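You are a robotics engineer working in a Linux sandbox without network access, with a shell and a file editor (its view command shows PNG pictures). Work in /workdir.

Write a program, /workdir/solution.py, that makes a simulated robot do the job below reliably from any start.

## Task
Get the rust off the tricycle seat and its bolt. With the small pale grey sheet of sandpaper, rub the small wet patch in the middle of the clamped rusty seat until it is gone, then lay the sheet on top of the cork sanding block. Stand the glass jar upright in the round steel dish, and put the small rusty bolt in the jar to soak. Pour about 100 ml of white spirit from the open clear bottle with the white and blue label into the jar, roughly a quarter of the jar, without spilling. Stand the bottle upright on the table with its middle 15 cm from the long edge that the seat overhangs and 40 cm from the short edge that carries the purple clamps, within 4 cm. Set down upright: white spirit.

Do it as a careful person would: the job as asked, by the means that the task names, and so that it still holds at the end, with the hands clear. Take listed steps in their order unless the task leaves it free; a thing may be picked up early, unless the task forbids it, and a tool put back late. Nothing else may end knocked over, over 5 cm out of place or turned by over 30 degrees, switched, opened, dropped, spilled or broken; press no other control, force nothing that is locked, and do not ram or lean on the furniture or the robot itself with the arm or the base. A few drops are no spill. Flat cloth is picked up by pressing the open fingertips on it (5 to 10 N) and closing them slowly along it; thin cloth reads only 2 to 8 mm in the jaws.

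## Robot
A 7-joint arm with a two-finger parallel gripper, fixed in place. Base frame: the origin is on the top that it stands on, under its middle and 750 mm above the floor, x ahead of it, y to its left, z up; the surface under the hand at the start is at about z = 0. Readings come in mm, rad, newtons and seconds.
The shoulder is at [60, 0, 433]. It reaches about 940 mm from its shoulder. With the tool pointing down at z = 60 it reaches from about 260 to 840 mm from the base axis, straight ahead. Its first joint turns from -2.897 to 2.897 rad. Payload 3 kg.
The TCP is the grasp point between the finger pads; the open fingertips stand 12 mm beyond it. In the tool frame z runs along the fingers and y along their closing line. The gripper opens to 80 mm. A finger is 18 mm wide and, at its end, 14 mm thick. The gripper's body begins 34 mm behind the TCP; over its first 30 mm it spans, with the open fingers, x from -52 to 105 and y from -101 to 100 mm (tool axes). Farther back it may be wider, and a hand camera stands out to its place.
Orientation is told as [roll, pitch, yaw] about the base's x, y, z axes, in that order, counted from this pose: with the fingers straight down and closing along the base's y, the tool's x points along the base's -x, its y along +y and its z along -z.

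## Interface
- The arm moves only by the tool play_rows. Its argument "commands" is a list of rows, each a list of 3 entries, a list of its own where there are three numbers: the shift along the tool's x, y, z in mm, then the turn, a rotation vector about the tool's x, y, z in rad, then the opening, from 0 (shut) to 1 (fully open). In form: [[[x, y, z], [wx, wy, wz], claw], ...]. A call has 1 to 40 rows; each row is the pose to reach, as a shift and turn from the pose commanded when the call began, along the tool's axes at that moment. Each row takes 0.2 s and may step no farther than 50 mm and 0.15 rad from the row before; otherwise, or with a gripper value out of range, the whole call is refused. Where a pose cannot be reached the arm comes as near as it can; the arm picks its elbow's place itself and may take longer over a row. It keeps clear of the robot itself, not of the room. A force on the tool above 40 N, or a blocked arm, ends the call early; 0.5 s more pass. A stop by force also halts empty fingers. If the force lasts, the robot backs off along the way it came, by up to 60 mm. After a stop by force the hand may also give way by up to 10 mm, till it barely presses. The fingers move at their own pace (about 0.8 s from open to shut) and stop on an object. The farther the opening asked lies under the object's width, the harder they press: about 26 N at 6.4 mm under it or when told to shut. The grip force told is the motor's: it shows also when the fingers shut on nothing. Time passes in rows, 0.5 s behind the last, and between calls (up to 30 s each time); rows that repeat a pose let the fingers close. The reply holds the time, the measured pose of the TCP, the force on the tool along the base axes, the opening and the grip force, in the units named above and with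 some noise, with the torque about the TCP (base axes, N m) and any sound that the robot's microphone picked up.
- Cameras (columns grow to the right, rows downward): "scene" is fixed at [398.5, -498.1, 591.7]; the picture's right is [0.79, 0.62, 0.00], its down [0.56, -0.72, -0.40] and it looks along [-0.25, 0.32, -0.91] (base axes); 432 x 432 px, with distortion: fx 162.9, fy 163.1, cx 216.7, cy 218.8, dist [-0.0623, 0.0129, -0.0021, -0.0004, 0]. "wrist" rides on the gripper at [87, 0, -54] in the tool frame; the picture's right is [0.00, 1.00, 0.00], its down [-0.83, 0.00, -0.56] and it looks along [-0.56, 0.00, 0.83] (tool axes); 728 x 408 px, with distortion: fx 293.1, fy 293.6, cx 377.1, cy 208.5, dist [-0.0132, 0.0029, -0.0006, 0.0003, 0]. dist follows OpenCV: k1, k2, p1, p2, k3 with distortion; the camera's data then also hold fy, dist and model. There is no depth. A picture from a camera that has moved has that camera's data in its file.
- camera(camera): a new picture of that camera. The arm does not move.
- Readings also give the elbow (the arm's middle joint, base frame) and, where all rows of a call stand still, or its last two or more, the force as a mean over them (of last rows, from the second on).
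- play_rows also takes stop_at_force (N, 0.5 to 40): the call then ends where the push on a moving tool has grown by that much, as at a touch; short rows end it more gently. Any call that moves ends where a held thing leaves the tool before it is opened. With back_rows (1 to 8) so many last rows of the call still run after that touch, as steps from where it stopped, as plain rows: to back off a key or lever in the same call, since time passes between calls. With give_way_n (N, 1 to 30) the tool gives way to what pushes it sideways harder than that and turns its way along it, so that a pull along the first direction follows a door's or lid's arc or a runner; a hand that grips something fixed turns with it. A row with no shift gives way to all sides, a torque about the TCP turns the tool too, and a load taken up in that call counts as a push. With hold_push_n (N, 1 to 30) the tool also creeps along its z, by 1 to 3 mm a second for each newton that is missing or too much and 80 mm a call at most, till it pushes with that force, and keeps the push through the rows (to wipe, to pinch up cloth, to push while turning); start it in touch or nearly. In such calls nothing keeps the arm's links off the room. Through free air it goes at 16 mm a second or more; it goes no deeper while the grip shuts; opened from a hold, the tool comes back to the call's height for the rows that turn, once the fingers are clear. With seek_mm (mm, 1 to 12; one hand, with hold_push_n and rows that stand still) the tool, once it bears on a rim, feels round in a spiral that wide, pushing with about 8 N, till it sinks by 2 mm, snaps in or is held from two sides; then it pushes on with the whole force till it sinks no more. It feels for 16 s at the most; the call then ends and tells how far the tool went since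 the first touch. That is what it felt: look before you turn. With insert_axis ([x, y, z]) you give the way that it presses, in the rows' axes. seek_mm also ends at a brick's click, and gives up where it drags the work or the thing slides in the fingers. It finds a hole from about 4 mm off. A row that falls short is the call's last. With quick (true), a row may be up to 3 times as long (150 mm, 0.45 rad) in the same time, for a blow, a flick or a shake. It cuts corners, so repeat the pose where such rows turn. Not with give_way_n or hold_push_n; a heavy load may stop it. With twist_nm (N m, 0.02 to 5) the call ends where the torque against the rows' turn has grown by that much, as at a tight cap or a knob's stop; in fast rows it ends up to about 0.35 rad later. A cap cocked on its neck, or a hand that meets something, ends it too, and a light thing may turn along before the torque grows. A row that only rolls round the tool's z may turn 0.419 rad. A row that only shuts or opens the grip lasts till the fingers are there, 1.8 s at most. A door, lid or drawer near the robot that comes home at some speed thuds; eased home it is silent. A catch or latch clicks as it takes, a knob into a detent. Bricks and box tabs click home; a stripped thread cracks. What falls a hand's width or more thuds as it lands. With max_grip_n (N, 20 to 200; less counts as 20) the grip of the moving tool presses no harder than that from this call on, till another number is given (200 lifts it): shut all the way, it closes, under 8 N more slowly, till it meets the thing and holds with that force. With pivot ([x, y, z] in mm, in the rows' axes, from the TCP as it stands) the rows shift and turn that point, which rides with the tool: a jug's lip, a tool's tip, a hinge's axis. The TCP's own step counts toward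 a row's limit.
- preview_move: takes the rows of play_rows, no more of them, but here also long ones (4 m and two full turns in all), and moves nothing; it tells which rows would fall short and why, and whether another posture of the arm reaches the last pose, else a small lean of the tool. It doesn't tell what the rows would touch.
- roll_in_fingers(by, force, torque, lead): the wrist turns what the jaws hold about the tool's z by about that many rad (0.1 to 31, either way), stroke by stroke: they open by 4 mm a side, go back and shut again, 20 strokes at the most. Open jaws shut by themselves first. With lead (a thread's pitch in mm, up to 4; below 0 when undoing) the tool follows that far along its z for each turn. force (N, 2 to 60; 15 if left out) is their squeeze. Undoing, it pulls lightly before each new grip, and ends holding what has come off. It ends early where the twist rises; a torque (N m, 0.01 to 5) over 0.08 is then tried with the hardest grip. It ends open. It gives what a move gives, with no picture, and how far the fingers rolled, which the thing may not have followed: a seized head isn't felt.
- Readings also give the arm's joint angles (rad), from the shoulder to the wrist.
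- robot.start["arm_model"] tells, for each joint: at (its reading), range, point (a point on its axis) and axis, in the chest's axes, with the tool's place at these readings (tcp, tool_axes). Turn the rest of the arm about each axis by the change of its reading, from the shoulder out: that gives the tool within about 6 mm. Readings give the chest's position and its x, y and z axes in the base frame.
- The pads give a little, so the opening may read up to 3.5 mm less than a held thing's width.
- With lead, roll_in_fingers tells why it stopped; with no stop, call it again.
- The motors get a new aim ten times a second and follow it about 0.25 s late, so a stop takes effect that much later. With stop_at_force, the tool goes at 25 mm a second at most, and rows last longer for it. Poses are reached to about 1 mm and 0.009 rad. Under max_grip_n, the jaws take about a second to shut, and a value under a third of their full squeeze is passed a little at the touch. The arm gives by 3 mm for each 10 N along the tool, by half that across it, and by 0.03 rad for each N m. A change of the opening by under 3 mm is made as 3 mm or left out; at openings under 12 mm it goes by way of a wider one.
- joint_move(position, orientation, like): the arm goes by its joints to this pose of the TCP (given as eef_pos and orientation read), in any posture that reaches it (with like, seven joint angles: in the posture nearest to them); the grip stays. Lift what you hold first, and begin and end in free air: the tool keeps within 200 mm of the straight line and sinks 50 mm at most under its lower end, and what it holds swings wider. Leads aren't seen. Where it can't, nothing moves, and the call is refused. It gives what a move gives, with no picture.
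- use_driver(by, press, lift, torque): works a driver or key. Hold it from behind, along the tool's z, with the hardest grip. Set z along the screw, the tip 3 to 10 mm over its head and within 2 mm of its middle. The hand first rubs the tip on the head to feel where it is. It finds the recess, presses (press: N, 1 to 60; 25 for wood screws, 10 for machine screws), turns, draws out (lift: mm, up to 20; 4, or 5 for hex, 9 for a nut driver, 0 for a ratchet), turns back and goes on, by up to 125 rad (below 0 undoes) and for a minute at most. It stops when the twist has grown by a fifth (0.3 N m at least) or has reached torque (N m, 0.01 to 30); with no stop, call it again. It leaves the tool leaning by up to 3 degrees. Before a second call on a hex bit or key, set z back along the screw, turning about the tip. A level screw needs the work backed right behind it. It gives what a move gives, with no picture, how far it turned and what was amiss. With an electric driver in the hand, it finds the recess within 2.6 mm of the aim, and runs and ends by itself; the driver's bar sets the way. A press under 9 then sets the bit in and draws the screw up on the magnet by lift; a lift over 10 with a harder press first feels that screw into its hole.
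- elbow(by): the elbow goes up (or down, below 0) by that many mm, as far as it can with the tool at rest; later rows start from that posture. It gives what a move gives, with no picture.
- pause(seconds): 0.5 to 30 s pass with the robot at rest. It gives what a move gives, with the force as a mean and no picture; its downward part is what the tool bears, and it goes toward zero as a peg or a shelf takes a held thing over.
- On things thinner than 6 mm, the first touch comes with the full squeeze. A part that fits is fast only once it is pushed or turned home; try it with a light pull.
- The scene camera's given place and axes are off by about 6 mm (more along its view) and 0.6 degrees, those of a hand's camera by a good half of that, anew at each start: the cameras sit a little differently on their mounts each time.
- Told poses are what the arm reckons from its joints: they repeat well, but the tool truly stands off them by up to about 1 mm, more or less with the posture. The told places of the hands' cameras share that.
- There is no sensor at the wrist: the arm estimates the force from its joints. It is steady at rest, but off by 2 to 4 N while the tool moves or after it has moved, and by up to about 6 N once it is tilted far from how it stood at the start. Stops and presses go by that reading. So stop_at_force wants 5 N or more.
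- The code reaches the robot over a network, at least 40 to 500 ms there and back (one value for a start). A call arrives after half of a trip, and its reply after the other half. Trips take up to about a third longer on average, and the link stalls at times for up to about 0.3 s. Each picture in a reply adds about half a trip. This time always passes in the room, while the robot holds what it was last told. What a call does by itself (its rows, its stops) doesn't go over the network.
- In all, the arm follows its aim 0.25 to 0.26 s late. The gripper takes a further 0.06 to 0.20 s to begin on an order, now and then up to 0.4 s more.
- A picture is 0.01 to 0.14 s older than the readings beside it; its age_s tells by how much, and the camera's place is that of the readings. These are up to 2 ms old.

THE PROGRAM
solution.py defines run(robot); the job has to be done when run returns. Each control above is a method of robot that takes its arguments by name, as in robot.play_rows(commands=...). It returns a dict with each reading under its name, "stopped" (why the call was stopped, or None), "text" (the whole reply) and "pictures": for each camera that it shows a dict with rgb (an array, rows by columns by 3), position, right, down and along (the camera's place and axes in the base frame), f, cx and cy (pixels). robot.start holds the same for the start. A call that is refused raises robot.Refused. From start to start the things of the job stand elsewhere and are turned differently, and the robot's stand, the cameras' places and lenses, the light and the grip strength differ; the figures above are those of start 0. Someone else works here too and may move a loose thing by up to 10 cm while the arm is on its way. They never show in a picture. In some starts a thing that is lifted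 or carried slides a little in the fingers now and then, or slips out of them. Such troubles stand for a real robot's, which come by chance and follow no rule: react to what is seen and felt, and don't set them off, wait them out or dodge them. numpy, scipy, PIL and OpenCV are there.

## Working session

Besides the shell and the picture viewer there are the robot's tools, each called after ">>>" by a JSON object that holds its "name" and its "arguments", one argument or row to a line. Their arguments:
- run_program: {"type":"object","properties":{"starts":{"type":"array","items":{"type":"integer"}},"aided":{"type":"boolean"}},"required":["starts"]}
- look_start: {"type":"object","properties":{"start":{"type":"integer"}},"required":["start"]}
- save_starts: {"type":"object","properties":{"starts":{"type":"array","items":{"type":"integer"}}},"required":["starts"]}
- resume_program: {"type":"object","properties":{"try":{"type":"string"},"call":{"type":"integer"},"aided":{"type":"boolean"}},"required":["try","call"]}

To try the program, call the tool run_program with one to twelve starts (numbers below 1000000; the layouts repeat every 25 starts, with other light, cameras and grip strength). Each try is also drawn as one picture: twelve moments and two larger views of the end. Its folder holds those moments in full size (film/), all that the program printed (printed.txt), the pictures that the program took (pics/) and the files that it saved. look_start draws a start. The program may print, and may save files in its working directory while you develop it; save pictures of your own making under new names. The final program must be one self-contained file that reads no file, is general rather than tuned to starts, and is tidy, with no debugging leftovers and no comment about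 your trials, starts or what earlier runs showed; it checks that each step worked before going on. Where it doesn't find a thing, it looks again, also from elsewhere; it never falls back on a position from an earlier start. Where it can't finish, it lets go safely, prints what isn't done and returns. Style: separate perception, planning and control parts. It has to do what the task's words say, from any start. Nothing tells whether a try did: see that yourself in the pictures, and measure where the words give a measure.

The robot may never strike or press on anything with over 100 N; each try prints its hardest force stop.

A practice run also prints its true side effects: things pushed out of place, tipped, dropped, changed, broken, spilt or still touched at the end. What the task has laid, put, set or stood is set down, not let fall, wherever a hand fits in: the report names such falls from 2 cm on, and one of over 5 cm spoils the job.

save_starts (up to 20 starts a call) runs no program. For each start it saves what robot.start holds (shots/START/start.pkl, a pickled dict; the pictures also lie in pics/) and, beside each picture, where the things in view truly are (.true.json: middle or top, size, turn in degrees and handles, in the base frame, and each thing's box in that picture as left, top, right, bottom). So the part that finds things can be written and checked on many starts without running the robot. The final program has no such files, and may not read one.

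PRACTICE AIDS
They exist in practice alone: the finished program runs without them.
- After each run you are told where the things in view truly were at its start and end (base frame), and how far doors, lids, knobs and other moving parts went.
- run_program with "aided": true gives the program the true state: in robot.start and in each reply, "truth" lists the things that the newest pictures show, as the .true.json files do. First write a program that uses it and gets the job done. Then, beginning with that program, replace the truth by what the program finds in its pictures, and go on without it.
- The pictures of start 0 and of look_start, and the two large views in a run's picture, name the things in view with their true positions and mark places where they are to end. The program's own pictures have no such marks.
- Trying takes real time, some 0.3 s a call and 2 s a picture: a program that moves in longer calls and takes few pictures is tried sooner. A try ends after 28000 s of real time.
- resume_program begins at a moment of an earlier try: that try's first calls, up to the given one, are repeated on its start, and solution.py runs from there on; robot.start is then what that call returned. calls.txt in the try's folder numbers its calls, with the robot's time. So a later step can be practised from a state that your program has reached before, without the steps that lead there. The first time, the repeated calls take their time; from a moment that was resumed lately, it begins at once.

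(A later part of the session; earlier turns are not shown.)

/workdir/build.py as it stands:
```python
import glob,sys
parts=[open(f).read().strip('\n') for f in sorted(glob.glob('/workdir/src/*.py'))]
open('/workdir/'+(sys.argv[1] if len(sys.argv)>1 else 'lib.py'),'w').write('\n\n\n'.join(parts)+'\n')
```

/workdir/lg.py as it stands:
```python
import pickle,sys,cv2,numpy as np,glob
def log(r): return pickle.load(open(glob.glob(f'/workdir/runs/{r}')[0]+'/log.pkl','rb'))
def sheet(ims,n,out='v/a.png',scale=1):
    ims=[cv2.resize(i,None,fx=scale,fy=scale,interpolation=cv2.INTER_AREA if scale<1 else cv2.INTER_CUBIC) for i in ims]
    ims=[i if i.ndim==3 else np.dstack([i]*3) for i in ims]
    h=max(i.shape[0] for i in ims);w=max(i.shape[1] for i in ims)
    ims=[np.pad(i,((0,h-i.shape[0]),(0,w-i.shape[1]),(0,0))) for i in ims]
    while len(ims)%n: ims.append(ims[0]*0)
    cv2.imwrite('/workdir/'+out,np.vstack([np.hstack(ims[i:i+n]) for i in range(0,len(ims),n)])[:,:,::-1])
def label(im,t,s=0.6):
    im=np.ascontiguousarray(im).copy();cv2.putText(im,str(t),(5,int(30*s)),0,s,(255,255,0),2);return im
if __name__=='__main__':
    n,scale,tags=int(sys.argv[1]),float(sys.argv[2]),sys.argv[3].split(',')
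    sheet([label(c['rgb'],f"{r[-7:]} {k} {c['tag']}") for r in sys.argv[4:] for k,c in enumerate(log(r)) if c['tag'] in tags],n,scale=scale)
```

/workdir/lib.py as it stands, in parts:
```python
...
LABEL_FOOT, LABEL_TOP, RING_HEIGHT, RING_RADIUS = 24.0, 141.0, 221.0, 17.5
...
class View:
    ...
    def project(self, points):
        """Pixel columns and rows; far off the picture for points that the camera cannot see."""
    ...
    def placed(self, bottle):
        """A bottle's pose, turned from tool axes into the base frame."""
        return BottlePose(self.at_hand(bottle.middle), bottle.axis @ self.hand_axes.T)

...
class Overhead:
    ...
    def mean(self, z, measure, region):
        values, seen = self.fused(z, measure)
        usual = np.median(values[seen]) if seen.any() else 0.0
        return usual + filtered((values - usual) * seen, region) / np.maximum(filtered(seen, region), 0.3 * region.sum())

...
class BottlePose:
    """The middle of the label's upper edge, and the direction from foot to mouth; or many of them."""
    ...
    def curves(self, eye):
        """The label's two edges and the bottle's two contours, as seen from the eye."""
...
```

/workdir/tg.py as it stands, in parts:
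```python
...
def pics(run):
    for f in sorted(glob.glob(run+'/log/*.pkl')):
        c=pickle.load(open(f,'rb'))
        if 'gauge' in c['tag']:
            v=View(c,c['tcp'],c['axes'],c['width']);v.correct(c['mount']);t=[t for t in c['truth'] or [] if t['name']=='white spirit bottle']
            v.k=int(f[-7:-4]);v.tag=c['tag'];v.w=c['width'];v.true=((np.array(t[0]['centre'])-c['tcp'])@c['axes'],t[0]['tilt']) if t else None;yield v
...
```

```bash
cd /workdir && cat src/p_plan.py; cat src/k_kin.py
```

```text
def finger_spheres(opening):
    """The two fingers, as (x, y, z, radius) in tool axes."""
    return np.array([(0, side * (opening / 2 + y), z, radius) for side in (-1, 1)
                     for y, z, radius in ((7, 3, 10), (11, -13, 11), (20, -26, 11))], float)


@dataclass
class Stage:
    """Alternative routes for one piece of work, with what is carried and what is in the way."""
    routes: np.ndarray
    solids: list
    costs: np.ndarray = 0.0
    load: np.ndarray = field(default_factory=lambda: finger_spheres(FULL_OPENING))
    heights: tuple = (0.0, 200.0, 350.0)
    margin: float = 25.0
    may_jump: bool = True
    touched: list = field(default_factory=list)
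    release: int = -1
    load_after: np.ndarray = None

    @property
    def on_the_way(self):
        """Things that a route may touch are kept clear of on the way to it."""
        return replace(self, solids=self.solids + self.touched)


@dataclass
class Plan:
    """A chosen route and the way to it: by the transit's waypoints, or by the joints to entry."""
    index: int
    route: np.ndarray
    posture: np.ndarray
    mark: float = 0.0
    transit: np.ndarray = None
    entry: np.ndarray = None
    before: "Plan" = None


def hand_spheres():
    """The gripper, its camera and the arm's last link, as (x, y, z, radius) in tool axes."""
    body = [(x * side, y, z, 0) for x, z in ((24, -34), (30, -70), (30, -105))
            for side in (-1, 1) for y in np.linspace(-101, 101, 9)]
    camera = [(x, y, z, 0) for x in (60, 110) for y in (-18, 18) for z in (-50, -85)]
    box = [(-52, y, z, 0) for y in (-20, 20) for z in (-50, -85)]
    link = [(0, 0, -130, 48), (0, 0, -170, 50), (0, -60, -132, 32), (0, 0, -225, 55)]
    return np.array(body + camera + box + link, float)


def least_distance(points, centres, radii):
    """From each point to the nearest of some spheres, for many postures at once."""
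    return (np.linalg.norm(points[:, :, None] - centres[:, None], axis=3) - radii).min(2)


class Planner:
    """Chooses routes and postures that keep the arm in reach, off its joint ends and off the room."""

    HAND = hand_spheres()
    # Spheres by their offsets along the fifth and sixth joint's axes, or the second's, and their radii.
    FOREARM = np.array([(0, 0, 58), (0, 75, 55), (-90, 70, 35), (-90, 0, 45), (-180, 30, 60), (-270, 0, 65), (-360, 0, 70)])
    SHOULDER = np.array([(offset, 90) for offset in (-75, -37, 0, 37, 75)])
    LEAST_CLEARANCE = 3.0
    JUMP_HEIGHT = 360.0
    HIGH_REACH = (320.0, 720.0)
    BEAM = 12
    GOOD_MARK = 1.1

    def __init__(self, kinematics):
        self.kin = kinematics
        self.dead_ends = []

    def clearance(self, q, stage):
        """The least distance of the arm, the hand and its load from the room and from the robot itself."""
        tcp, tool, points, axes = self.kin.forward(q)
        spheres = np.vstack([self.HAND, stage.load])
        hand = tcp[:, None] + spheres[:, :3] @ tool.transpose(0, 2, 1)
        forearm = points[:, 4, None] + self.FOREARM[:, :2] @ axes[:, 4:6]
        centres, radii = np.concatenate([hand, forearm], 1), np.r_[spheres[:, 3], self.FOREARM[:, 2]]
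        load = slice(len(self.HAND), len(spheres))
        distance = centres[..., 2].copy()
        distance[:, load] = least_distance(hand[:, load], forearm, self.FOREARM[:, 2])
        shoulder = points[:, 1, None] + self.SHOULDER[:, :1] * axes[:, 1, None]
        distance = np.minimum(distance, least_distance(centres, shoulder, self.SHOULDER[:, 1]))
        for solid in [*stage.solids, STAND_PLATE, STAND_MAST, ARM_TRUNK]:
            distance = np.minimum(distance, solid.distance(centres))
        return (distance - radii).min(1)

    def rate(self, q, stage):
        """A mark of up to 1 for each posture; at 0 or below it cannot be used."""
        room = (self.clearance(q, stage) - self.LEAST_CLEARANCE) / stage.margin
        off_dead_ends = [5 * np.abs(q - end)[:, 1:].max(1) - 0.5 for end in self.dead_ends]
        return np.min([room, self.kin.ease(q), *off_dead_ends], 0).clip(max=1)

    def trace(self, q, routes, stage, usable=True, leaving=False):
        """Follows the routes from postures q; returns the last postures and marks, -inf where it does not go.

        When leaving, the first stretch does not count as long as it gets no worse."""
        q, least, total, count = q.copy(), np.ones(len(q)) * usable, np.ones(len(q)), np.ones(len(q))
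        leaving, best = np.full(len(q), leaving), self.rate(q, stage)
        for leg in range(routes.shape[1] - 1):
            first, change = routes[:, leg], routes[:, leg + 1] - routes[:, leg]
            steps = np.ceil(np.maximum(np.linalg.norm(change[:, :3], axis=1) / 25,
                                       np.abs(change[:, 3:]).max(1) / 0.15))
            for step in range(1, int(steps.max()) + 1):
                live = np.flatnonzero((least > 0) & (steps >= step))
                if len(live):
                    here = first[live] + change[live] * step / steps[live, None]
                    q[live], miss = self.kin.solve(q[live], here[:, :3], axes_of(here), 3)
                    marks = np.where(miss < 3, self.rate(q[live], stage), -np.inf)
                    best[live] = np.maximum(best[live], marks)
                    leaving[live] &= marks > best[live] - 0.05
                    least[live] = np.minimum(least[live], np.where(leaving[live], 1, marks))
                    total[live] += marks
                    count[live] += 1
        least = np.minimum(least, best)
        return q, np.where(least > 0, 1 + 0.4 * np.log(least.clip(1e-3)) + 0.5 * total / count, -np.inf)

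    def work_through(self, q, transits, routes, stage):
        """Traces the transits and then the routes, with the load left behind where it is released."""
        parts = [(transits, stage.on_the_way), (routes, stage)]
        if stage.load_after is not None:
            parts[1:] = [(routes[:, :stage.release + 1], stage),
                         (routes[:, stage.release:], replace(stage, load=stage.load_after))]
        marks = np.full(len(q), np.inf)
        for waypoints, part in parts:
            q, new_marks = self.trace(q, waypoints, part, marks > -np.inf, waypoints is transits)
            marks = np.minimum(marks, new_marks)
        return q, marks

    def swing(self, first, last, height, long_way):
        """Waypoints from pose to pose: up to a height, round the shoulder, and down."""
        hub = self.kin.shoulder[:2]
        ends = np.array([first, last])
        angles = bearing(ends[:, :2] - hub)
        twist = wrap(ends[1, 3] - ends[0, 3] - angles[1] + angles[0])
        ends[1, 3] = ends[0, 3] + angles[1] - angles[0] + twist - long_way * np.copysign(2 * np.pi, twist)
        way = np.linspace(ends[0], ends[1], 6)
        radii = np.linspace(*np.linalg.norm(ends[:, :2] - hub, axis=1), 6)
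        if height > ends[:, 2].min():
            radii = np.clip(radii, *self.HIGH_REACH)
        way[:, :2] = hub + radii[:, None] * heading(np.linspace(*angles, 6))[:, :2]
        way[:, 2] = np.maximum(way[:, 2], height)
        return np.vstack([ends[0], way, ends[1]])

    def by_rows(self, plans, stage):
        """All ways to go on from the end of one of the plans through a route of the stage."""
        options = []
        for plan, index, long_way in itertools.product(plans, range(len(stage.routes)), (0, 1)):
            first, last = plan.route[-1], stage.routes[index][0]
            for height in {max(height, min(first[2], last[2])) for height in stage.heights}:
                transit = self.swing(first, last, height, long_way)
                if abs(transit[-1, 3] - transit[0, 3]) < 1.7 * np.pi:
                    route = stage.routes[index] + (transit[-1] - last)
                    options.append(Plan(index, route, plan.posture, plan.mark, transit, before=plan))
        q, marks = self.work_through(*map(np.array, zip(*[(plan.posture, plan.transit, plan.route)
                                                          for plan in options])), stage)
        for plan, posture, mark in zip(options, q, marks):
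            change = np.abs(np.diff(plan.transit, axis=0))
            plan.posture = posture
            plan.mark += mark - change[:, :3].sum() / 8000 - change[:, 3:].sum() / 60
        return [plan for plan, mark in zip(options, marks) if mark > -np.inf]

    def aloft(self, poses, farther=0.0):
        """The poses, moved to where the arm is free to change its posture."""
        poses = poses.copy()
        outward = poses[..., :2] - self.kin.shoulder[:2]
        radius = np.linalg.norm(outward, axis=-1, keepdims=True)
        poses[..., :2] += outward * (np.clip(radius + farther, *self.HIGH_REACH) / radius - 1)
        poses[..., 2] = np.maximum(poses[..., 2], self.JUMP_HEIGHT)
        return poses

    def by_joints(self, start, stage):
        """All ways to rise, change posture high above the bench, and go down through a route."""
        here = start.route[-1]
        tops = [self.aloft(here, farther) for farther in (0, 100, 200)]
        ends = [np.r_[top[:4], lean, top[5]] for top in tops for lean in (here[4], 0.0)]
        rises = np.array([[here, via, end] for end in ends for via in (
            np.r_[here[:2], end[2], here[3:]], here, np.r_[end[:2], here[2:]], np.r_[end[:2], here[2] + 40, end[3:]])])
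        q, marks = self.trace(np.tile(start.posture, (len(rises), 1)), rises, stage.on_the_way, leaving=True)
        best = np.argmax(marks - 0.02 * np.arange(len(rises)))
        rise, risen, rise_mark = rises[best], q[best], marks[best]
        if rise_mark == -np.inf:
            return []
        routes = np.concatenate([stage.routes[:, :1], stage.routes], 1)
        routes[:, 0] = self.aloft(routes[:, 0])
        indices, entries = self.kin.postures(routes[:, 0])
        if not len(indices):
            return []
        q, marks = self.work_through(entries, routes[indices, :2], stage.routes[indices], stage)
        for share in np.linspace(0.1, 0.9, 9):
            marks[self.clearance(risen + share * (entries - risen), stage.on_the_way) < 20] = -np.inf
        effort = 0.25 + np.abs(entries - risen).sum(1) / 60 + max(0.8 - rise_mark, 0)
        return [Plan(index, routes[index], q[k], start.mark + marks[k] - effort[k], rise, entries[k], start)
                for k, index in enumerate(indices) if marks[k] > -np.inf]

    def search(self, start, stages):
        """How many of the stages can be done one after another, and the best plan for the last of them."""
        beam = [start]
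        for depth, stage in enumerate(stages):
            plans = self.by_rows(beam, stage)
            if stage.may_jump:
                plans += [plan for before in beam[:2] for plan in self.by_joints(before, stage)]
            if not plans:
                return depth, beam[0]
            costs = np.broadcast_to(stage.costs, len(stage.routes))
            for plan in plans:
                plan.mark -= costs[plan.index] + 0.5 * self.kin.swivel(plan.posture)[0]
            beam = []
            for plan in sorted(plans, key=lambda plan: -plan.mark):
                if len(beam) < self.BEAM and all(np.abs(plan.posture - kept.posture).max() > 0.25 for kept in beam):
                    beam.append(plan)
        return len(stages), beam[0]

    def choose(self, here, q, ways):
        """Of several ways, each a list of stages, the index of the best and the plan for its first stage."""
        start = Plan(-1, here[None], q)
        results = []
        for stages in ways:
            to_beat = self.GOOD_MARK * len(stages) - np.min(stages[0].costs)
            if any(depth == len(stages) and plan.mark > to_beat for depth, plan in results):
                break
            results.append(self.search(start, stages))
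        way = max(range(len(results)), key=lambda k: (results[k][0], results[k][1].mark))
        depth, plan = results[way]
        if depth == 0:
            raise NoWay("there is no clear way for the arm")
        while plan.before is not start:
            plan = plan.before
        return way, plan
class Kinematics:
    """Forward and inverse kinematics of the arm, for many postures at once."""

    STRAIGHT_ELBOW = 0.47

    def __init__(self, start):
        model = start["arm_model"]
        chest = np.array(start["chest axes"], float)
        origin = np.array(start["chest position"], float)
        self.home = np.array(model["at"], float)
        self.low, self.high = np.array(model["range"], float).T
        self.points = origin + np.array(model["point"]) @ chest
        self.axes = unit(np.array(model["axis"]) @ chest)
        self.tcp = origin + np.array(model["tcp"]) @ chest
        self.tool = Rotation.from_matrix((np.array(model["tool_axes"]) @ chest).T).as_matrix()
        self.shoulder = self.points[0]
        self.cross = np.array([np.cross(np.eye(3), a) for a in self.axes])

    def forward(self, q):
        """Returns TCP, tool axes, and each joint's point and axis."""
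        q = np.atleast_2d(q) - self.home
        count = len(q)
        rot, shift = np.tile(np.eye(3), (count, 1, 1)), np.zeros((count, 3))
        points, axes = np.empty((count, 7, 3)), np.empty((count, 7, 3))
        for j, cross in enumerate(self.cross):
            points[:, j] = rot @ self.points[j] + shift
            axes[:, j] = rot @ self.axes[j]
            angle = q[:, j, None, None]
            rot = rot @ (np.eye(3) + np.sin(angle) * cross + (1 - np.cos(angle)) * (cross @ cross))
            shift = points[:, j] - rot @ self.points[j]
        return rot @ self.tcp + shift, rot @ self.tool, points, axes

    def solve(self, q, place, axes, rounds=25, margin=0.0):
        """Damped least squares from postures q to the poses; returns postures and misses in mm."""
        q = np.array(np.atleast_2d(q), float)
        lever = 300.0
        for step in range(rounds + 1):
            tcp, tool, points, joint_axes = self.forward(q)
            error = np.hstack([(place - tcp) / lever, rotvec(axes @ tool.transpose(0, 2, 1))])
            miss = lever * np.linalg.norm(error, axis=1)
            if step == rounds or miss.max() < 0.05:
                return q, miss
            jac = np.concatenate([np.cross(joint_axes, tcp[:, None] - points) / lever, joint_axes], 2)
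            for _ in range(2):
                gram = jac.transpose(0, 2, 1) @ jac + 1e-3 * np.eye(6)
                change = (jac @ np.linalg.solve(gram, error[..., None]))[..., 0]
                blocked = (((q <= self.low + margin) & (change < 0))
                           | ((q >= self.high - margin) & (change > 0)))
                if not blocked.any():
                    break
                jac = jac * ~blocked[..., None]
            change /= np.maximum(1, np.abs(change).max(1, keepdims=True) / 0.5)
            q = np.clip(q + change, self.low + margin, self.high - margin)

    def ease(self, q):
        """1 or more where no joint is near its end and elbow and wrist are bent; 0 where that is lost."""
        slack = np.minimum(q - self.low, self.high - q).min(-1)
        return np.min([slack / 0.3, 0.1 + (q[:, 3] - self.STRAIGHT_ELBOW) / 0.5, 0.1 + q[:, 5] / 0.45], 0)

    def swivel(self, q):
        """0 with the elbow on top, 1 with the arm lying on its side."""
        return self.forward(q)[3][:, 3, 2] ** 2

    def postures(self, poses):
        """Several postures for each pose; returns the poses' indices and the postures."""
        arms = [(0.0, 0.3, 0.0), (-0.6, 0.3, 0.6), (0.6, 0.3, -0.6), (-0.9, 0.9, 1.3), (0.9, 0.9, -1.3)]
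        seeds = np.array([(*arm, 1.9, twist, 1.2, roll) for arm in arms for twist in (-1.6, 0.0, 1.6)
                          for roll in (-2.3, 0.6)])
        indices = np.repeat(np.arange(len(poses)), len(seeds))
        q = np.tile(seeds, (len(poses), 1))
        q[:, 0] += bearing(poses[indices, :3] - self.shoulder)
        q, miss = self.solve(q, poses[indices, :3], axes_of(poses[indices]), 30, 0.25)
        kept = []
        for k in np.flatnonzero(miss < 1):
            if all(indices[j] != indices[k] or np.abs(q[j] - q[k]).max() > 0.3 for j in kept[-len(seeds):]):
                kept.append(k)
        return indices[kept], q[kept]
```

```bash
cd /workdir && cat src/q_routes.py
```

```text
CAMERA_PLACE, CAMERA_PITCH = np.array([87.0, 0.0, -54.0]), 34.2 * DEG


def outward(place):
    return float(bearing(place[:2] - ARM_TRUNK.place))


def within_reach(place, nearest=350.0, farthest=680.0):
    radius = np.clip(apart(place, ARM_TRUNK.place), nearest, farthest)
    return at_height(ARM_TRUNK.place, place[2]) + heading(outward(place)) * radius


def aimed(tool_pose, target, up, aside):
    """The pose, shifted level till the target shows by these angles off the middle of the picture."""
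    axes = axes_of(tool_pose)
    eye = tool_pose[:3] + axes @ CAMERA_PLACE
    ray = axes @ [np.sin(up - CAMERA_PITCH), np.tan(aside), np.cos(up - CAMERA_PITCH)]
    return shifted(tool_pose, target - eye - ray * (target[2] - eye[2]) / ray[2])


def panorama(place):
    """Ways to turn the upright hand about itself, high over a place."""
    place = within_reach(at_height(place, 420))
    arcs = [np.array([pose(place, outward(place) + turn * DEG) for turn in range(first, last + 1, 40)])
            for first, last in ((-100, 180), (-80, 160), (-40, 120))]
    return [[Stage(np.array([arc, arc[::-1]]), [], np.full(2, 0.5 * k), heights=(0,))] for k, arc in enumerate(arcs)]


def stereo_look(target, yaw, heights, solids):
    """Ways to two poses side by side that look at a target from above, about along a yaw."""
    routes, costs = [], []
    for (rank, height), turn in itertools.product(enumerate(heights), np.array([0, -30, 30]) * DEG):
        place = within_reach(at_height(target - heading(yaw + turn) * height / 2, height))
        middle = pose(place, bearing(target - place))
        step = axes_of(middle)[:, 1] * height * 0.075
        routes.append([shifted(middle, -step), shifted(middle, step)])
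        costs.append(0.3 * rank + abs(turn))
    return [[Stage(np.array(routes), solids, np.array(costs), heights=(0, 400))]]


def near_look(target, distance, elevations, solids, load, used=(), up=0.0):
    """Ways to see a target an angle up from the picture's middle, best from a new side with nothing in between."""
    ways = []
    for rank, elevation in enumerate(np.array(elevations) * DEG):
        routes, costs = [], []
        for yaw in around(12):
            sight = distance * (UP * np.sin(elevation) - heading(yaw) * np.cos(elevation))
            angles = pose(np.zeros(3), yaw, np.pi / 2 - elevation - CAMERA_PITCH + up)
            routes.append([shifted(angles, target + sight - axes_of(angles) @ CAMERA_PLACE)])
            line = target + np.linspace(0.15, 1, 12)[:, None] * sight
            gap = min(solid.distance(line).min() for solid in [*solids, STAND_PLATE] if solid.distance(target) > 1)
            costs.append(0.3 * rank + np.clip(1 - gap / 35, 0, 1.5) + sum(abs(wrap(yaw - old)) < 1 for old in used))
        ways.append([Stage(np.array(routes), solids, np.array(costs), load)])
    return ways


class Hold:
    """A way to hold a thing. Its routes go by a pose with a good view and a near one to that of the grasp."""

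    NAME, OPENING, RELEASE_OPENING, WIDTHS = None, FULL_OPENING, FULL_OPENING, (0.0, 0.0)
    RISE, LIFT, LOWERING, SLACK = 25.0, 50.0, 30.0, 8.0
    CARRY = dict(margin=15)
    PACE = {}
    UPRIGHT, SQUEEZE = False, 200.0

    def __init__(self, lean=0.0):
        self.lean = lean

    @property
    def cost(self):
        return abs(self.lean)

    @property
    def spheres(self):
        return finger_spheres(self.WIDTHS[1])

    @property
    def bulk(self):
        """Points round what is held, in tool axes."""
        directions = np.vstack([np.eye(3), -np.eye(3)])
        return (self.spheres[:, None, :3] + (self.spheres[:, None, 3:] + 5) * directions).reshape(-1, 3)

    def at(self, foot, yaw):
        """The tool's pose while the thing rests on the point foot."""
        raise NotImplementedError

    def with_point_on(self, point, spot, yaw):
        angles = pose(np.zeros(3), yaw, self.lean)
        return shifted(angles, spot - axes_of(angles) @ point)

    def grasps(self, thing):
        return [self.at(thing.place, yaw) for yaw in around(24)]

    def way_in(self, grasp):
        near = raised(grasp, self.RISE)
        return [shifted(near, -75 * axes_of(grasp)[:, 2]), near]

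    def way_down(self, down):
        return self.way_in(raised(down, self.LOWERING - self.RISE))

    def take(self, thing, solids):
        routes = [[*self.way_in(grasp), grasp, raised(grasp, self.LIFT)] for grasp in self.grasps(thing)]
        return Stage(np.array(routes), solids, self.cost, finger_spheres(self.OPENING), margin=15, touched=[thing])

    def put(self, foot, solids, yaws=around(24), costs=0.0, touched=()):
        downs = [self.at(foot, yaw) for yaw in yaws]
        routes = [[*self.way_down(down), down, *self.way_in(down)[::-1]] for down in downs]
        return Stage(np.array(routes), solids, costs, self.spheres, touched=list(touched), release=2,
                     load_after=finger_spheres(self.RELEASE_OPENING), **self.CARRY)


class SheetHold(Hold):
    """The sheet pinched into a fold; the fingers lean about their closing line, askew to the sheet's length."""

    NAME, WIDTHS = "sheet", (1.0, 9.0)
    LIFT, LOWERING, CIRCLE, STROKE = 60.0, 35.0, 10.0, 54.0

    def __init__(self, lean=0.0, skew=0.0):
        super().__init__(lean)
        self.skew = skew
        self.OPENING = self.RELEASE_OPENING = 50.0 if abs(skew) < 20 * DEG else 36.0

    @classmethod
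    def all(cls):
        holds = [cls(lean * DEG, skew * DEG) for lean in (0, 20, -20, -35, -50) for skew in (0, -25, 25, -45, 45)]
        return sorted(holds, key=lambda hold: hold.cost)

    @property
    def cost(self):
        return abs(self.lean) + 1.5 * abs(self.skew)

    def at(self, foot, yaw):
        return self.with_point_on(np.array([FINGER_HALF_WIDTH * np.sign(self.lean), 0, TIP]), foot, yaw)

    def yaws(self, thing):
        return thing.yaw + self.skew + np.array([-1, 1]) * np.pi / 2

    def grasps(self, thing):
        return [self.at(thing.place, yaw) for yaw in self.yaws(thing)]

    @property
    def bulk(self):
        return np.array(list(itertools.product((-25, 25), (-30, 30), (0, 42))), float)

    def wipe(self, spot, solids):
        """Down on a spot, round it, and off it along the fold; at the end of the reach, a little short of it."""
        away, routes, costs = outward(spot), [], []
        for yaw, short, side in itertools.product(away + around(12), (0, 10, 20), (1, -1)):
            if side * np.cos(yaw - away) < 0.3:
                touch = self.at(spot - heading(away) * short, yaw)
                end = shifted(touch, heading(yaw) * side * self.STROKE)
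                routes.append([raised(touch, 60), touch, shifted(touch, heading(away) * self.CIRCLE), end, raised(end, 60)])
                costs.append(short / 12)
        return Stage(np.array(routes), solids, np.array(costs), self.spheres, margin=10)

    def circles(self, touch):
        """Twice round a pose, from it and back to it."""
        angles = np.linspace(0, 4 * np.pi, 60)
        radii = self.CIRCLE * np.minimum(np.minimum(angles, angles[::-1]) / 2, 1)
        return np.array([shifted(touch, offset) for offset in heading(angles) * radii[:, None]])

    def lay(self, block, solids):
        turns = np.array([0, -20, 20, -40, 40]) * DEG
        return self.put(at_height(block.place, block.top), solids, (self.yaws(block) + turns[:, None]).ravel(),
                        2 * np.repeat(np.abs(turns), 2), [block])


class JarHold(Hold):
    """The jar held by the wall of its neck, to one side of the fingers."""

    NAME, OPENING, RELEASE_OPENING, WIDTHS = "jar", 36.0, 30.0, (2.0, 12.0)
    RISE, LIFT, LOWERING = 30.0, 25.0, DISH_HEIGHT + 8
    CARRY = dict(heights=(0, 220, 360), margin=8, may_jump=False)
    PACE = dict(step=25, turn=0.1)
    UPRIGHT = True
    GRIP_RADIUS, GRIP_HEIGHT = 36.5, 96.0

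    def __init__(self, lean, side):
        super().__init__(lean)
        self.side = side

    @classmethod
    def all(cls):
        return [cls(lean * DEG, side) for lean in (0, -25, 25, -40) for side in (1, -1)]

    @property
    def spheres(self):
        tool = self.at(np.zeros(3), 0.0)
        ring = cylinder(JAR_RADIUS, (0, 35, 70, JAR_HEIGHT))
        return np.c_[(ring - tool[:3]) @ axes_of(tool), np.zeros(len(ring))]

    def at(self, foot, yaw):
        wall = foot + heading(yaw + self.side * np.pi / 2) * self.GRIP_RADIUS
        return pose(wall + UP * self.GRIP_HEIGHT, yaw, self.lean)

    def way_down(self, down):
        rim = down[:3] - self.at(UP * (DISH_FLOOR - DISH_HEIGHT), down[3])[:3]
        return [aimed(raised(down, self.LOWERING), rim, 12 * DEG, self.side * 20 * DEG), raised(down, self.LOWERING)]

    @staticmethod
    def spot(dish, bolt):
        """In the dish, off its middle only to leave the hand room by the robot's own stand and by the bolt."""
        def merit(spot):
            return (min(STAND_PLATE.distance(spot), JAR_RADIUS + 20) + 0.3 * min(apart(spot, ARM_TRUNK.place), 260)
                    + 0.4 * min(apart(spot, bolt.place), 150) - 0.2 * apart(spot, dish.place))
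        spots = [dish.place + heading(angle) * radius for radius in (0, 6, 12, 16) for angle in around(12)]
        return at_height(max(spots, key=merit), DISH_FLOOR)


class BoltHold(Hold):
    """The bolt held by the top of its shank, or across its middle if it lies."""

    NAME, OPENING, RELEASE_OPENING, WIDTHS = "bolt", 30.0, 18.0, (2.0, 13.0)
    DROP_OPENING, SLACK = 13.0, BOLT_HEIGHT

    @classmethod
    def all(cls):
        return [cls(lean * DEG) for lean in (0, -15, 15, -28, 28, -35, 35, -45, -55)]

    def at(self, foot, yaw):
        return self.with_point_on(np.array([4.0 * np.sign(self.lean), 0, TIP - 9]), foot + UP * BOLT_HEIGHT, yaw)

    def grasps(self, thing):
        if thing.top == BOLT_HEIGHT:
            return super().grasps(thing)
        edge = np.array([FINGER_HALF_WIDTH * np.sign(self.lean), 0, TIP])
        return [self.with_point_on(edge, thing.place + UP, thing.yaw + turn + skew * DEG)
                for turn in around(2) for skew in (0, -25, 25)]

    def drop(self, jar, solids):
        """As deep into the jar as the gripper's body allows."""
        palm = 34 * np.cos(self.lean) - 24 * np.sin(abs(self.lean))
        foot = at_height(jar.place, jar.top - min(palm - 4, 22) - self.at(np.zeros(3), 0.0)[2])
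        routes = [[*self.way_in(raised(down, 45)), down, raised(down, 45), raised(down, 120)]
                  for down in (self.at(foot, yaw) for yaw in around(12))]
        return Stage(np.array(routes), solids, 2 * self.cost, self.spheres, margin=15, touched=[jar])


class BottleHold(Hold):
    """The bottle in a level grip round its body, with the camera on top."""

    NAME, WIDTHS = "bottle", (55.0, 78.0)
    LIFT, LOWERING = 15.0, 30.0
    CARRY = dict(heights=(135, 230, 360), margin=15, may_jump=False)
    PACE = dict(step=20, turn=0.06)
    UPRIGHT, SQUEEZE = True, 24.0
    APPROACH, OVER_MOUTH = 70.0, BOTTLE_HEIGHT + 42
    SLANTS = np.array([90, 60, 35]) * DEG

    def __init__(self, height=100.0, slant=SLANTS[0]):
        super().__init__()
        self.height, self.slant = height, slant
        self.bottle = BottlePose(np.array([LABEL_TOP - height, 0, 6.0]), np.array([1.0, 0, 0]))

    @classmethod
    def all(cls):
        return sorted((cls(height, slant) for height in (100.0, 120.0) for slant in cls.SLANTS), key=lambda hold: hold.cost)

    @property
    def cost(self):
        return (self.height - 100) / 40 + (self.SLANTS[0] - self.slant)

    @property
    def spheres(self):
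        heights = np.arange(30.0, BOTTLE_HEIGHT, 20.0)
        body = np.c_[self.bottle.at(heights[:, None]), bottle_radius(heights)]
        foot = self.bottle.wall(np.zeros(12), np.full(12, BOTTLE_RADIUS), around(12), UP)
        return np.vstack([body, np.c_[foot, np.zeros(12)], super().spheres])

    def at(self, foot, yaw):
        angles = pose(np.zeros(3), yaw, np.pi / 2 + np.arcsin(self.bottle.axis[2]), np.pi)
        return shifted(angles, foot - axes_of(angles) @ self.bottle.at(0))

    def way_in(self, grasp):
        near = shifted(grasp, -heading(grasp[3]) * self.APPROACH)
        return [raised(near, self.OVER_MOUTH - near[2]), near]

    def way_down(self, down):
        return [raised(down, self.LOWERING + 5), raised(down, self.LOWERING)]

    def pour(self, jar, solids, slant):
        paths = [PourPath(self, jar, yaw, side * slant, solids) for yaw in around(36) for side in (1, -1)]
        tipping = np.array([path.at(PourPath.TILTS[::3]) for path in paths])
        costs = [(path.heights[-3] - jar.top - 20) / 50 + self.SLANTS[0] - slant for path in paths]
        routes = np.concatenate([tipping, tipping[:, -2::-1]], 1)
        return Stage(routes, solids + [jar], costs, self.spheres, (0, 230, 360), 10, False)


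class PourPath:
    """Poses that tip the bottle with its lip over the jar, as low as there is room for.

    The bottle tips toward a side that lies by the slant to the right of where the level fingers point."""

    TILTS = np.arange(0, 106, 5) * DEG
    LIP_SHORT_OF_MIDDLE = 7.0
    GAP = 13.0

    def __init__(self, hold, jar, yaw, slant, solids):
        self.yaw, self.slant = yaw, slant
        self.lip = hold.bottle.at(BOTTLE_HEIGHT) + np.array([0, np.sin(slant), np.cos(slant)]) * BOTTLE_NECK
        self.aim = at_height(jar.place, 0) - heading(yaw - slant) * self.LIP_SHORT_OF_MIDDLE
        spheres = np.vstack([Planner.HAND, hold.spheres])
        radii = spheres[:, 3]
        self.heights = np.zeros(len(self.TILTS))
        poses = self.at(self.TILTS)
        centres = poses[:, None, :3] + spheres[:, :3] @ axes_of(poses).transpose(0, 2, 1)
        needed = radii - centres[..., 2]
        for solid in [solid for solid in solids if solid.top <= jar.top] + [jar, STAND_PLATE]:
            beside = np.maximum(solid.distance(centres * [1, 1, 0]) - self.GAP, 0)
            over = solid.top + np.sqrt(np.maximum(radii ** 2 - beside ** 2, 0)) - centres[..., 2]
            needed = np.where(beside <= radii, np.maximum(needed, over), needed)
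        lowest = np.maximum.accumulate(needed.max(1)[::-1])[::-1] + self.GAP
        self.heights = np.maximum(lowest, np.interp(self.TILTS, [10 * DEG, 40 * DEG], [lowest[0], 0]))

    def at(self, tilts):
        tilts = np.atleast_1d(tilts)
        sin, cos = np.sin(self.slant), np.cos(self.slant)
        poses = np.c_[self.aim + UP * np.interp(tilts, self.TILTS, self.heights)[:, None],
                      self.yaw - self.slant + np.arctan2(sin, cos * np.cos(tilts)), np.arccos(cos * np.sin(tilts)),
                      np.pi + np.arctan2(sin * np.sin(tilts), np.cos(tilts))]
        poses[:, :3] -= axes_of(poses) @ self.lip
        return poses

    def between(self, first, last):
        return self.at(np.linspace(first, last, int(abs(last - first) / (5 * DEG)) + 2))
```

```bash
cd /workdir && cat tg.py; echo ------; cat tgv.py; echo ------; cat jl.py; echo -----; cat lv.py; echo ----; cat dv.sh; ls runs | tail -30; df -h . | tail -1
```

```text
"""tg.py runglobs : per-picture bottle fits and volumes"""
import sys,pickle,glob,time
from lib import *
np.set_printoptions(precision=1,suppress=True,linewidth=200)
def pics(run):
    for f in sorted(glob.glob(run+'/log/*.pkl')):
        c=pickle.load(open(f,'rb'))
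        if 'gauge' in c['tag']:
            v=View(c,c['tcp'],c['axes'],c['width']);v.correct(c['mount']);t=[t for t in c['truth'] or [] if t['name']=='white spirit bottle']
            v.k=int(f[-7:-4]);v.tag=c['tag'];v.w=c['width'];v.true=((np.array(t[0]['centre'])-c['tcp'])@c['axes'],t[0]['tilt']) if t else None;yield v
if __name__=='__main__':
  V=np.arange(2.5,450,2.5)
  for g in sys.argv[1:]:
    for run in sorted(glob.glob('runs/'+g)):
        print(run);b=BottleHold().bottle
        for v in pics(run):
            b,s=fit_bottle(v,b,Pouring.PLAY);e=shore_evidence(v,b,V);k=e.argmax();rest=e[np.abs(V-V[k])>25].max()
            print(v.k,v.w,f"s{s:.2f}",b.at(121.5),b.axis[1:]/DEG,f"tilt {np.arccos(v.placed(b).axis[2])/DEG:.1f} true",*(v.true or []),f"V {V[k]} {e[k]:.2f} next {rest:.2f}")
------
"""tgv.py run cols idx:vol ... overlay of fit and shore"""
from tg import *
from lg import sheet,label
want={int(a.split(':')[0]):[float(x) for x in a.split(':')[1:]] for a in sys.argv[3:]};b=BottleHold().bottle;ims=[]
for v in pics(glob.glob('runs/'+sys.argv[1])[0]):
    b,s=fit_bottle(v,b,Pouring.PLAY)
    if v.k in want:
        im=v.rgb.astype(np.uint8).copy();B=v.placed(b);L=Liquid(np.arccos(B.axis[2]))
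        for p in v.project(B.curves(v.place)).reshape(-1,2)[::2]: cv2.circle(im,tuple(p.astype(int)),1,(0,255,0),-1)
        for vol,col in zip(want[v.k],[(255,0,0),(255,255,0)]):
            a=L.shore_angles(L.level(vol))
            for sd in (1,-1):
                for p in v.project(B.wall(L.HEIGHTS,L.radii,sd*a,-UP))[a>0][::5]: cv2.circle(im,tuple(p.astype(int)),1,col,-1)
        ims.append(label(im[:,150:600],str(v.k)))
sheet(ims,int(sys.argv[2]),scale=1)
------
"""jl.py run:idx ... : the jar's inner wall, unrolled (angle across, height up), and edge evidence by height"""
import sys,pickle,glob
from lib import *
from lg import sheet,label
ims=[]
for a in sys.argv[1:]:
    r,k=a.split(':');c=pickle.load(open(glob.glob(f'runs/{r}*')[0]+f'/log/{int(k):03d}.pkl','rb'));v=View(c,c['tcp'],c['axes'],c['width']);v.correct(c['mount'])
    t=[t for t in c['truth'] if t['name']=='glass jar'][0];o=Overhead([v],Grid(t['centre'],70,0.5));o.allowed=np.linalg.norm(o.grid.xy-t['centre'][:2],axis=2)<6;jar,s=find_jar(o,14.)
    b=bearing(jar.place-v.place);A=b+np.linspace(-1.5,1.5,360);Z=np.arange(60,-0.1,-0.25)
    P=jar.place+heading(A)[None]*40+UP*Z[:,None,None];im=v.sample(v.rgb,P);im=np.clip((im-im.mean())*1.8+128,0,255).astype(np.uint8).copy()
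    for z in (10,20,30,40): im[int((60-z)*4),:12]=(255,255,0);im[int((60-z)*4),-12:]=(255,255,0)
    ims.append(label(im,a[-7:],0.4))
sheet(ims,4,scale=1)
-----
"""lv.py run cols scale indices... : montage of logged wrist pictures"""
import sys,pickle,glob,numpy as np
from lg import sheet,label
run=glob.glob(f'/workdir/runs/{sys.argv[1]}*')[0];ims=[]
for k in sys.argv[4:]:
    c=pickle.load(open(f'{run}/log/{int(k):03d}.pkl','rb'));ims.append(label(c['rgb'],f"{k} {c['tag'][-30:]} w{c['width']}"))
sheet(ims,int(sys.argv[2]),scale=float(sys.argv[3]))
----
#!/bin/bash
# dv.sh RUN : short digest of dev logs
for d in /workdir/runs/$1*; do echo "=== ${d##*/}"; uniq $d/dev.txt | awk '/^middle/{next} /^build/{b=$0;next} /^== survey/{sub(/goal.*mount \[[^]]*\]/,"",b);print b} /^== .* True/{next} /^MB/{next} /^  left/{next} /^  touch/{if($2>-3&&$2<4.5)next} /^  plan/{for(i=1;i<=NF;i++)if($i=="mark"&&$(i+1)>0.0)next} /^held/{if($2==h)next;h=$2} / look .* err /{if($NF<3.6&&$2=="look"&&$4!="None")next} {print}' | sed 's/true (array/true/;s/  */ /g' | cut -c1-${2:-150}; done
033_start18
034_start18
035_start31
036_start2
036_start31
036_start5
037_start31
038_start43
038_start68
039_start43
039_start68
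040_start118
040_start18
040_start43
040_start68
040_start93
041_start0
041_start12
041_start15
041_start4
042_start100
042_start104
042_start112
042_start115
042_start121
043_start102
043_start104
043_start112
043_start121
043_start123
/dev/vda        252G  3.7G   78G   5% /
```

```bash
cd /workdir && export OMP_NUM_THREADS=1 OPENBLAS_NUM_THREADS=1 && python build.py && time python tg.py '043*' '042_start100' '042_start115' '041*' | sed 's/  */ /g' | cut -c1-130
```

```text
runs/043_start102
40 69.6 s0.75 [22. 0.3 10.3] [0.1 0.2] tilt 76.0 true [22.3 0.3 8.6] 76 V 147.5 0.94 next 0.73
41 69.6 s0.83 [22.3 0.3 10.1] [0.5 0.3] tilt 82.4 true [21.7 0.7 8.5] 83 V 150.0 1.31 next 0.53
42 69.6 s0.79 [22.3 -0.1 10. ] [0.4 0.2] tilt 86.7 true [22.3 -0.3 8.8] 87 V 135.0 1.30 next 0.64
43 69.6 s0.84 [22.1 0.2 9.9] [0.3 0.1] tilt 88.1 true [22.4 0.3 8. ] 88 V 140.0 1.30 next 0.67
44 69.6 s0.87 [22.4 -0.1 9.7] [0.1 0.1] tilt 93.8 true [22.7 -0. 8.6] 94 V 80.0 1.28 next 0.69
45 69.6 s0.91 [22.1 -0. 10. ] [0. 0.1] tilt 89.5 true [21.9 0.6 8.5] 90 V 80.0 1.37 next 0.71
46 69.6 s0.83 [22.5 -0.3 9.8] [0.4 0.3] tilt 85.8 true [22.7 0.5 8.4] 86 V 85.0 1.20 next 0.62
47 69.6 s0.87 [22.5 0.1 10.2] [0.1 0.2] tilt 94.1 true [22.7 0.5 8.3] 95 V 42.5 1.27 next 0.63
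48 69.6 s0.95 [22. 0.1 9.9] [0.1 0.2] tilt 89.8 true [22. 0.3 8.4] 90 V 42.5 1.15 next 0.62
49 69.6 s0.91 [22.2 0. 9.6] [0.5 0.3] tilt 86.3 true [22.6 0.2 8.7] 86 V 47.5 1.02 next 0.54
runs/043_start104
39 70.6 s1.47 [20. -0. 10.6] [ 0.9 -1.4] tilt 75.9 true [21.2 -0.2 9.5] 76 V 130.0 0.63 next 0.51
40 70.6 s1.47 [19.3 -0.3 11.2] [ 1.9 -1.9] tilt 82.6 true [21.5 -0.6 9.5] 82 V 150.0 0.60 next 0.53
41 70.6 s1.45 [17.4 -1.5 13. ] [ 2.7 -3.1] tilt 86.9 true [21.2 -0.8 9.4] 86 V 95.0 0.58 next 0.55
42 70.6 s1.44 [16.5 -2.2 14.1] [ 3.2 -4. ] tilt 88.7 true [21.7 -0.5 9. ] 88 V 145.0 0.65 next 0.63
43 70.4 s1.39 [15.3 -2.7 15.5] [ 3.7 -4.9] tilt 94.7 true [21.1 0.1 9.4] 94 V 45.0 0.65 next 0.46
44 70.4 s1.48 [17.4 -1.6 13.5] [ 3.3 -3.5] tilt 90.3 true [20.6 -0.3 9.4] 89 V 42.5 0.62 next 0.62
45 70.4 s1.44 [18.1 -1.3 12.9] [ 2.8 -3.6] tilt 85.8 true [20.8 -0.7 9.3] 85 V 412.5 0.61 next 0.57
runs/043_start112
39 70.1 s0.82 [21.9 -1. 12.4] [-0.5 2.7] tilt 74.5 true [22.9 0.3 7.4] 75 V 352.5 0.51 next 0.35
40 70.1 s1.20 [19.9 0.1 10.1] [-0. 7.5] tilt 82.5 true [22.9 0.6 7.8] 83 V 132.5 0.82 next 0.41
41 69.9 s1.37 [20. -0.2 9.4] [0.4 7.7] tilt 86.9 true [23.1 0.1 8.5] 86 V 137.5 1.23 next 0.61
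42 69.7 s1.34 [20.2 0.1 9.6] [0.4 7.6] tilt 88.3 true [23.4 0.7 8.6] 88 V 130.0 1.05 next 0.70
43 69.5 s1.40 [19.9 -0.1 9.7] [0.5 7.6] tilt 94.6 true [22.7 0.2 9.1] 94 V 72.5 1.11 next 0.65
44 69.5 s1.36 [19.9 -0. 9.9] [0.1 7.6] tilt 90.2 true [23. -0.1 8.8] 90 V 70.0 1.02 next 0.59
45 69.5 s1.50 [19.7 -0.3 9.9] [0.6 7.4] tilt 86.3 true [22.6 -0. 8.9] 86 V 80.0 0.78 next 0.46
46 69.3 s1.42 [19.6 0.1 9.8] [0.5 7.6] tilt 95.3 true [23.2 0.3 8.9] 95 V 40.0 1.05 next 0.52
47 69.3 s1.41 [19.6 0. 9.7] [0.5 7.4] tilt 90.9 true [22.6 0. 8.8] 90 V 37.5 0.72 next 0.53
48 69.3 s1.54 [19.4 -0. 10.3] [0.5 7.4] tilt 87.3 true [22. 0.5 8.7] 87 V 50.0 0.73 next 0.57
49 69.3 s1.43 [19.9 0.5 9.8] [0.3 7.5] tilt 95.2 true [22.8 -0.1 9. ] 95 V 30.0 0.81 next 0.54
50 69.3 s1.40 [19.5 -0.1 9.8] [0.5 7.5] tilt 91.3 true [23.3 -0.2 8.3] 91 V 25.0 0.91 next 0.46
51 69.3 s1.58 [19.6 0.5 10.2] [0.3 7.5] tilt 87.4 true [22.7 0.8 8.6] 87 V 32.5 0.62 next 0.52
runs/043_start121
55 70.3 s1.00 [20. 0.4 8.6] [0.2 0.1] tilt 75.3 true [21.9 0.4 7.8] 75 V 140.0 0.62 next 0.22
56 70.3 s0.79 [20. 0.2 7.9] [ 0.4 -0.6] tilt 81.5 true [22. 0.3 8. ] 82 V 150.0 0.93 next 0.32
57 70.3 s0.67 [20. 0.4 7.7] [ 0.5 -0.5] tilt 85.8 true [21.4 0. 8. ] 86 V 152.5 1.16 next 0.50
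58 70.3 s0.67 [20.2 0.4 7.5] [ 0.7 -0.5] tilt 87.5 true [21.6 -0.1 7.8] 88 V 142.5 1.23 next 0.50
59 69.9 s0.78 [20.3 0.3 9. ] [0.6 0.2] tilt 92.9 true [20.9 0.3 7.9] 93 V 90.0 1.23 next 0.49
60 69.9 s0.75 [20.2 0.2 8.7] [0.3 0.3] tilt 89.1 true [21.1 -0.1 8. ] 89 V 87.5 1.10 next 0.39
61 69.9 s0.79 [19.9 0.4 8.6] [0.2 0.2] tilt 85.3 true [20.9 0.5 8. ] 85 V 95.0 0.96 next 0.26
62 69.9 s0.83 [20.1 0.2 8.6] [0. 0.4] tilt 93.8 true [20.8 -0.1 8. ] 94 V 50.0 1.22 next 0.37
63 69.9 s0.86 [19.7 0.4 8.5] [0.2 0.1] tilt 89.4 true [21.4 -0.2 7.5] 90 V 47.5 1.02 next 0.24
64 69.9 s0.81 [19.8 0.4 8.9] [0.5 0.3] tilt 84.9 true [21.3 0.5 7.5] 85 V 57.5 0.65 next 0.23
runs/043_start123
39 71.7 s1.07 [17.5 0.1 9.7] [-0.5 -1.4] tilt 75.2 true [20.3 0.7 7.2] 76 V 147.5 0.63 next 0.54
40 71.7 s0.99 [17.2 -0.2 10.2] [-0.4 -2.1] tilt 82.0 true [20.6 0.8 6.9] 82 V 145.0 0.85 next 0.59
41 71.7 s1.11 [17. -0.2 10.1] [-0.5 -2.1] tilt 85.4 true [20.6 -0. 7.4] 86 V 142.5 0.91 next 0.62
42 71.7 s1.15 [16.5 -0.2 10.8] [ 0. -2.9] tilt 87.8 true [20.5 0.2 7.5] 88 V 135.0 0.73 next 0.50
43 71.7 s1.08 [16.4 -0.2 11. ] [ 0. -2.9] tilt 93.3 true [19.9 0. 7.2] 93 V 75.0 1.05 next 0.55
44 71.4 s1.12 [17. 0. 10.7] [-0.1 -2.9] tilt 89.0 true [20.8 0.3 6.9] 89 V 80.0 0.92 next 0.51
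45 71.4 s1.10 [16.1 -0.2 11.2] [-0. -3.] tilt 85.6 true [20.4 0.2 7.6] 86 V 85.0 0.81 next 0.56
46 71.4 s1.12 [16.5 -0.3 10.9] [-0.1 -3.1] tilt 94.0 true [20.6 -0. 6.9] 94 V 52.5 0.95 next 0.59
47 71.4 s1.17 [16.4 0.2 11. ] [-0. -2.9] tilt 89.7 true [20.2 0.2 6.8] 90 V 47.5 0.83 next 0.50
48 71.4 s1.19 [16.7 -0.4 11.1] [ 0.1 -3.1] tilt 85.8 true [20.6 1. 6.7] 86 V 57.5 0.71 next 0.59
49 71.4 s1.16 [16.3 0.1 11. ] [-0.1 -3. ] tilt 94.1 true [19.9 0.1 6.7] 94 V 37.5 1.07 next 0.65
50 71.4 s1.13 [16.5 -0.1 10.8] [-0.5 -3. ] tilt 89.4 true [20.5 0.4 6.7] 90 V 42.5 0.67 next 0.51
51 71.4 s1.23 [16.1 -0.4 11.3] [-0.1 -3.2] tilt 85.7 true [19.9 0.5 7.6] 86 V 250.0 0.73 next 0.60
runs/042_start100
41 69.8 s1.20 [20.2 0.1 9. ] [ 0. -0.] tilt 75.7 true [20.7 -0.1 6.4] 76 V 140.0 0.53 next 0.32
42 69.8 s1.04 [19.9 0. 9.4] [ 0.1 -0.4] tilt 82.1 true [21.6 -0. 6.6] 82 V 142.5 0.83 next 0.52
43 69.8 s1.05 [20.2 0.2 8.9] [-0.4 -0.2] tilt 85.6 true [21.1 -0.1 6.2] 86 V 137.5 0.83 next 0.55
44 69.8 s1.09 [19.8 0.2 9.3] [-0.7 -0.3] tilt 87.6 true [21.7 -0.2 6.7] 88 V 140.0 0.89 next 0.58
45 69.8 s1.18 [23.2 0.2 9.7] [-0.5 -0. ] tilt 93.4 true [24.9 0.4 6.7] 94 V 90.0 1.03 next 0.63
46 69.8 s1.18 [22.9 0.4 10. ] [-0.5 -0.1] tilt 88.9 true [24. -0.5 6.7] 89 V 410.0 0.88 next 0.75
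47 69.8 s1.14 [22.4 0.1 9.8] [-0. -1.3] tilt 85.5 true [24.2 -0.4 6.9] 86 V 87.5 0.90 next 0.49
48 69.8 s1.22 [22.8 0.1 9.7] [-0. -0.3] tilt 94.0 true [24.4 -0.1 6.8] 94 V 45.0 1.04 next 0.58
49 69.8 s1.19 [23.1 0. 9.7] [-0.3 -0.1] tilt 89.7 true [24.5 0.2 7. ] 90 V 45.0 0.91 next 0.76
50 69.8 s1.21 [22.5 0. 9.8] [-0.1 -1.4] tilt 85.8 true [24.1 0.1 7.3] 86 V 52.5 0.68 next 0.55
runs/042_start115
43 69.5 s0.75 [19. -0.3 10.9] [-0.4 0.5] tilt 75.5 true [19.1 -1.8 9.7] 76 V 145.0 0.74 next 0.44
44 69.5 s0.80 [18.7 -0.5 11.7] [-0.2 -0.4] tilt 81.6 true [19.9 -1.6 9.6] 82 V 145.0 0.82 next 0.50
45 69.5 s0.68 [19.1 -0.4 10.9] [-0.6 0.4] tilt 85.2 true [19.5 -1.1 9.8] 86 V 140.0 1.09 next 0.50
46 69.5 s0.68 [19.1 -0.3 10.5] [-1. 0.5] tilt 86.9 true [19.7 -2.1 9.6] 88 V 145.0 1.16 next 0.58
47 69.2 s0.68 [18.9 -0.5 11.3] [-1.2 0.3] tilt 92.4 true [19.3 -1.1 10.3] 94 V 82.5 1.15 next 0.80
48 69.2 s0.74 [19.3 -0.6 11.1] [-0.8 0.5] tilt 88.8 true [19.3 -1.8 9.3] 90 V 80.0 0.94 next 0.71
49 69.2 s0.79 [19.1 -0.6 11.2] [-0.7 0.5] tilt 84.8 true [19.6 -2.1 9.2] 85 V 85.0 0.78 next 0.63
50 69.2 s0.73 [19.1 -0.7 10.8] [-0.6 0.6] tilt 93.5 true [18.8 -1.4 9.9] 94 V 45.0 1.10 next 0.59
51 69.2 s0.86 [19.2 -0.8 11. ] [-0.4 0.7] tilt 89.6 true [19.9 -1.2 9.8] 90 V 45.0 0.89 next 0.79
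52 69.2 s0.86 [19.1 -0.6 10.8] [-0.4 0.5] tilt 85.5 true [19.3 -1.1 9.9] 86 V 55.0 0.68 next 0.57
runs/041_start0
runs/041_start12
runs/041_start15
runs/041_start4
real	0m42.527s
user	0m40.147s
sys	0m2.591s
```

```bash
cd /workdir && export OMP_NUM_THREADS=1 OPENBLAS_NUM_THREADS=1 && cat > tg2.py <<'E'
from tg import *
from lg import sheet,label
ims=[]
for a in sys.argv[1:]:
    r,k=a.split(':');vs=list(pics(glob.glob('runs/'+r)[0]));c=np.mean([v.true[0] for v in vs[:4]],0)
    v=[v for v in vs if v.k==int(k)][0];b=BottlePose(c+[LABEL_TOP-121.5,0,0],np.array([1.,0,0]));B=v.placed(b)
    im=cv2.resize(v.rgb.astype(np.uint8),None,fx=2,fy=2,interpolation=cv2.INTER_CUBIC)
    for p in v.project(B.curves(v.place)).reshape(-1,2)[::3]: cv2.circle(im,tuple((p*2+.5).astype(int)),1,(0,255,0),-1)
    ims.append(label(im[:,350:1150],a))
sheet(ims,2,scale=1)
E
python tg2.py 043_start102:42 043_start104:41
```

```text
(no output)
```

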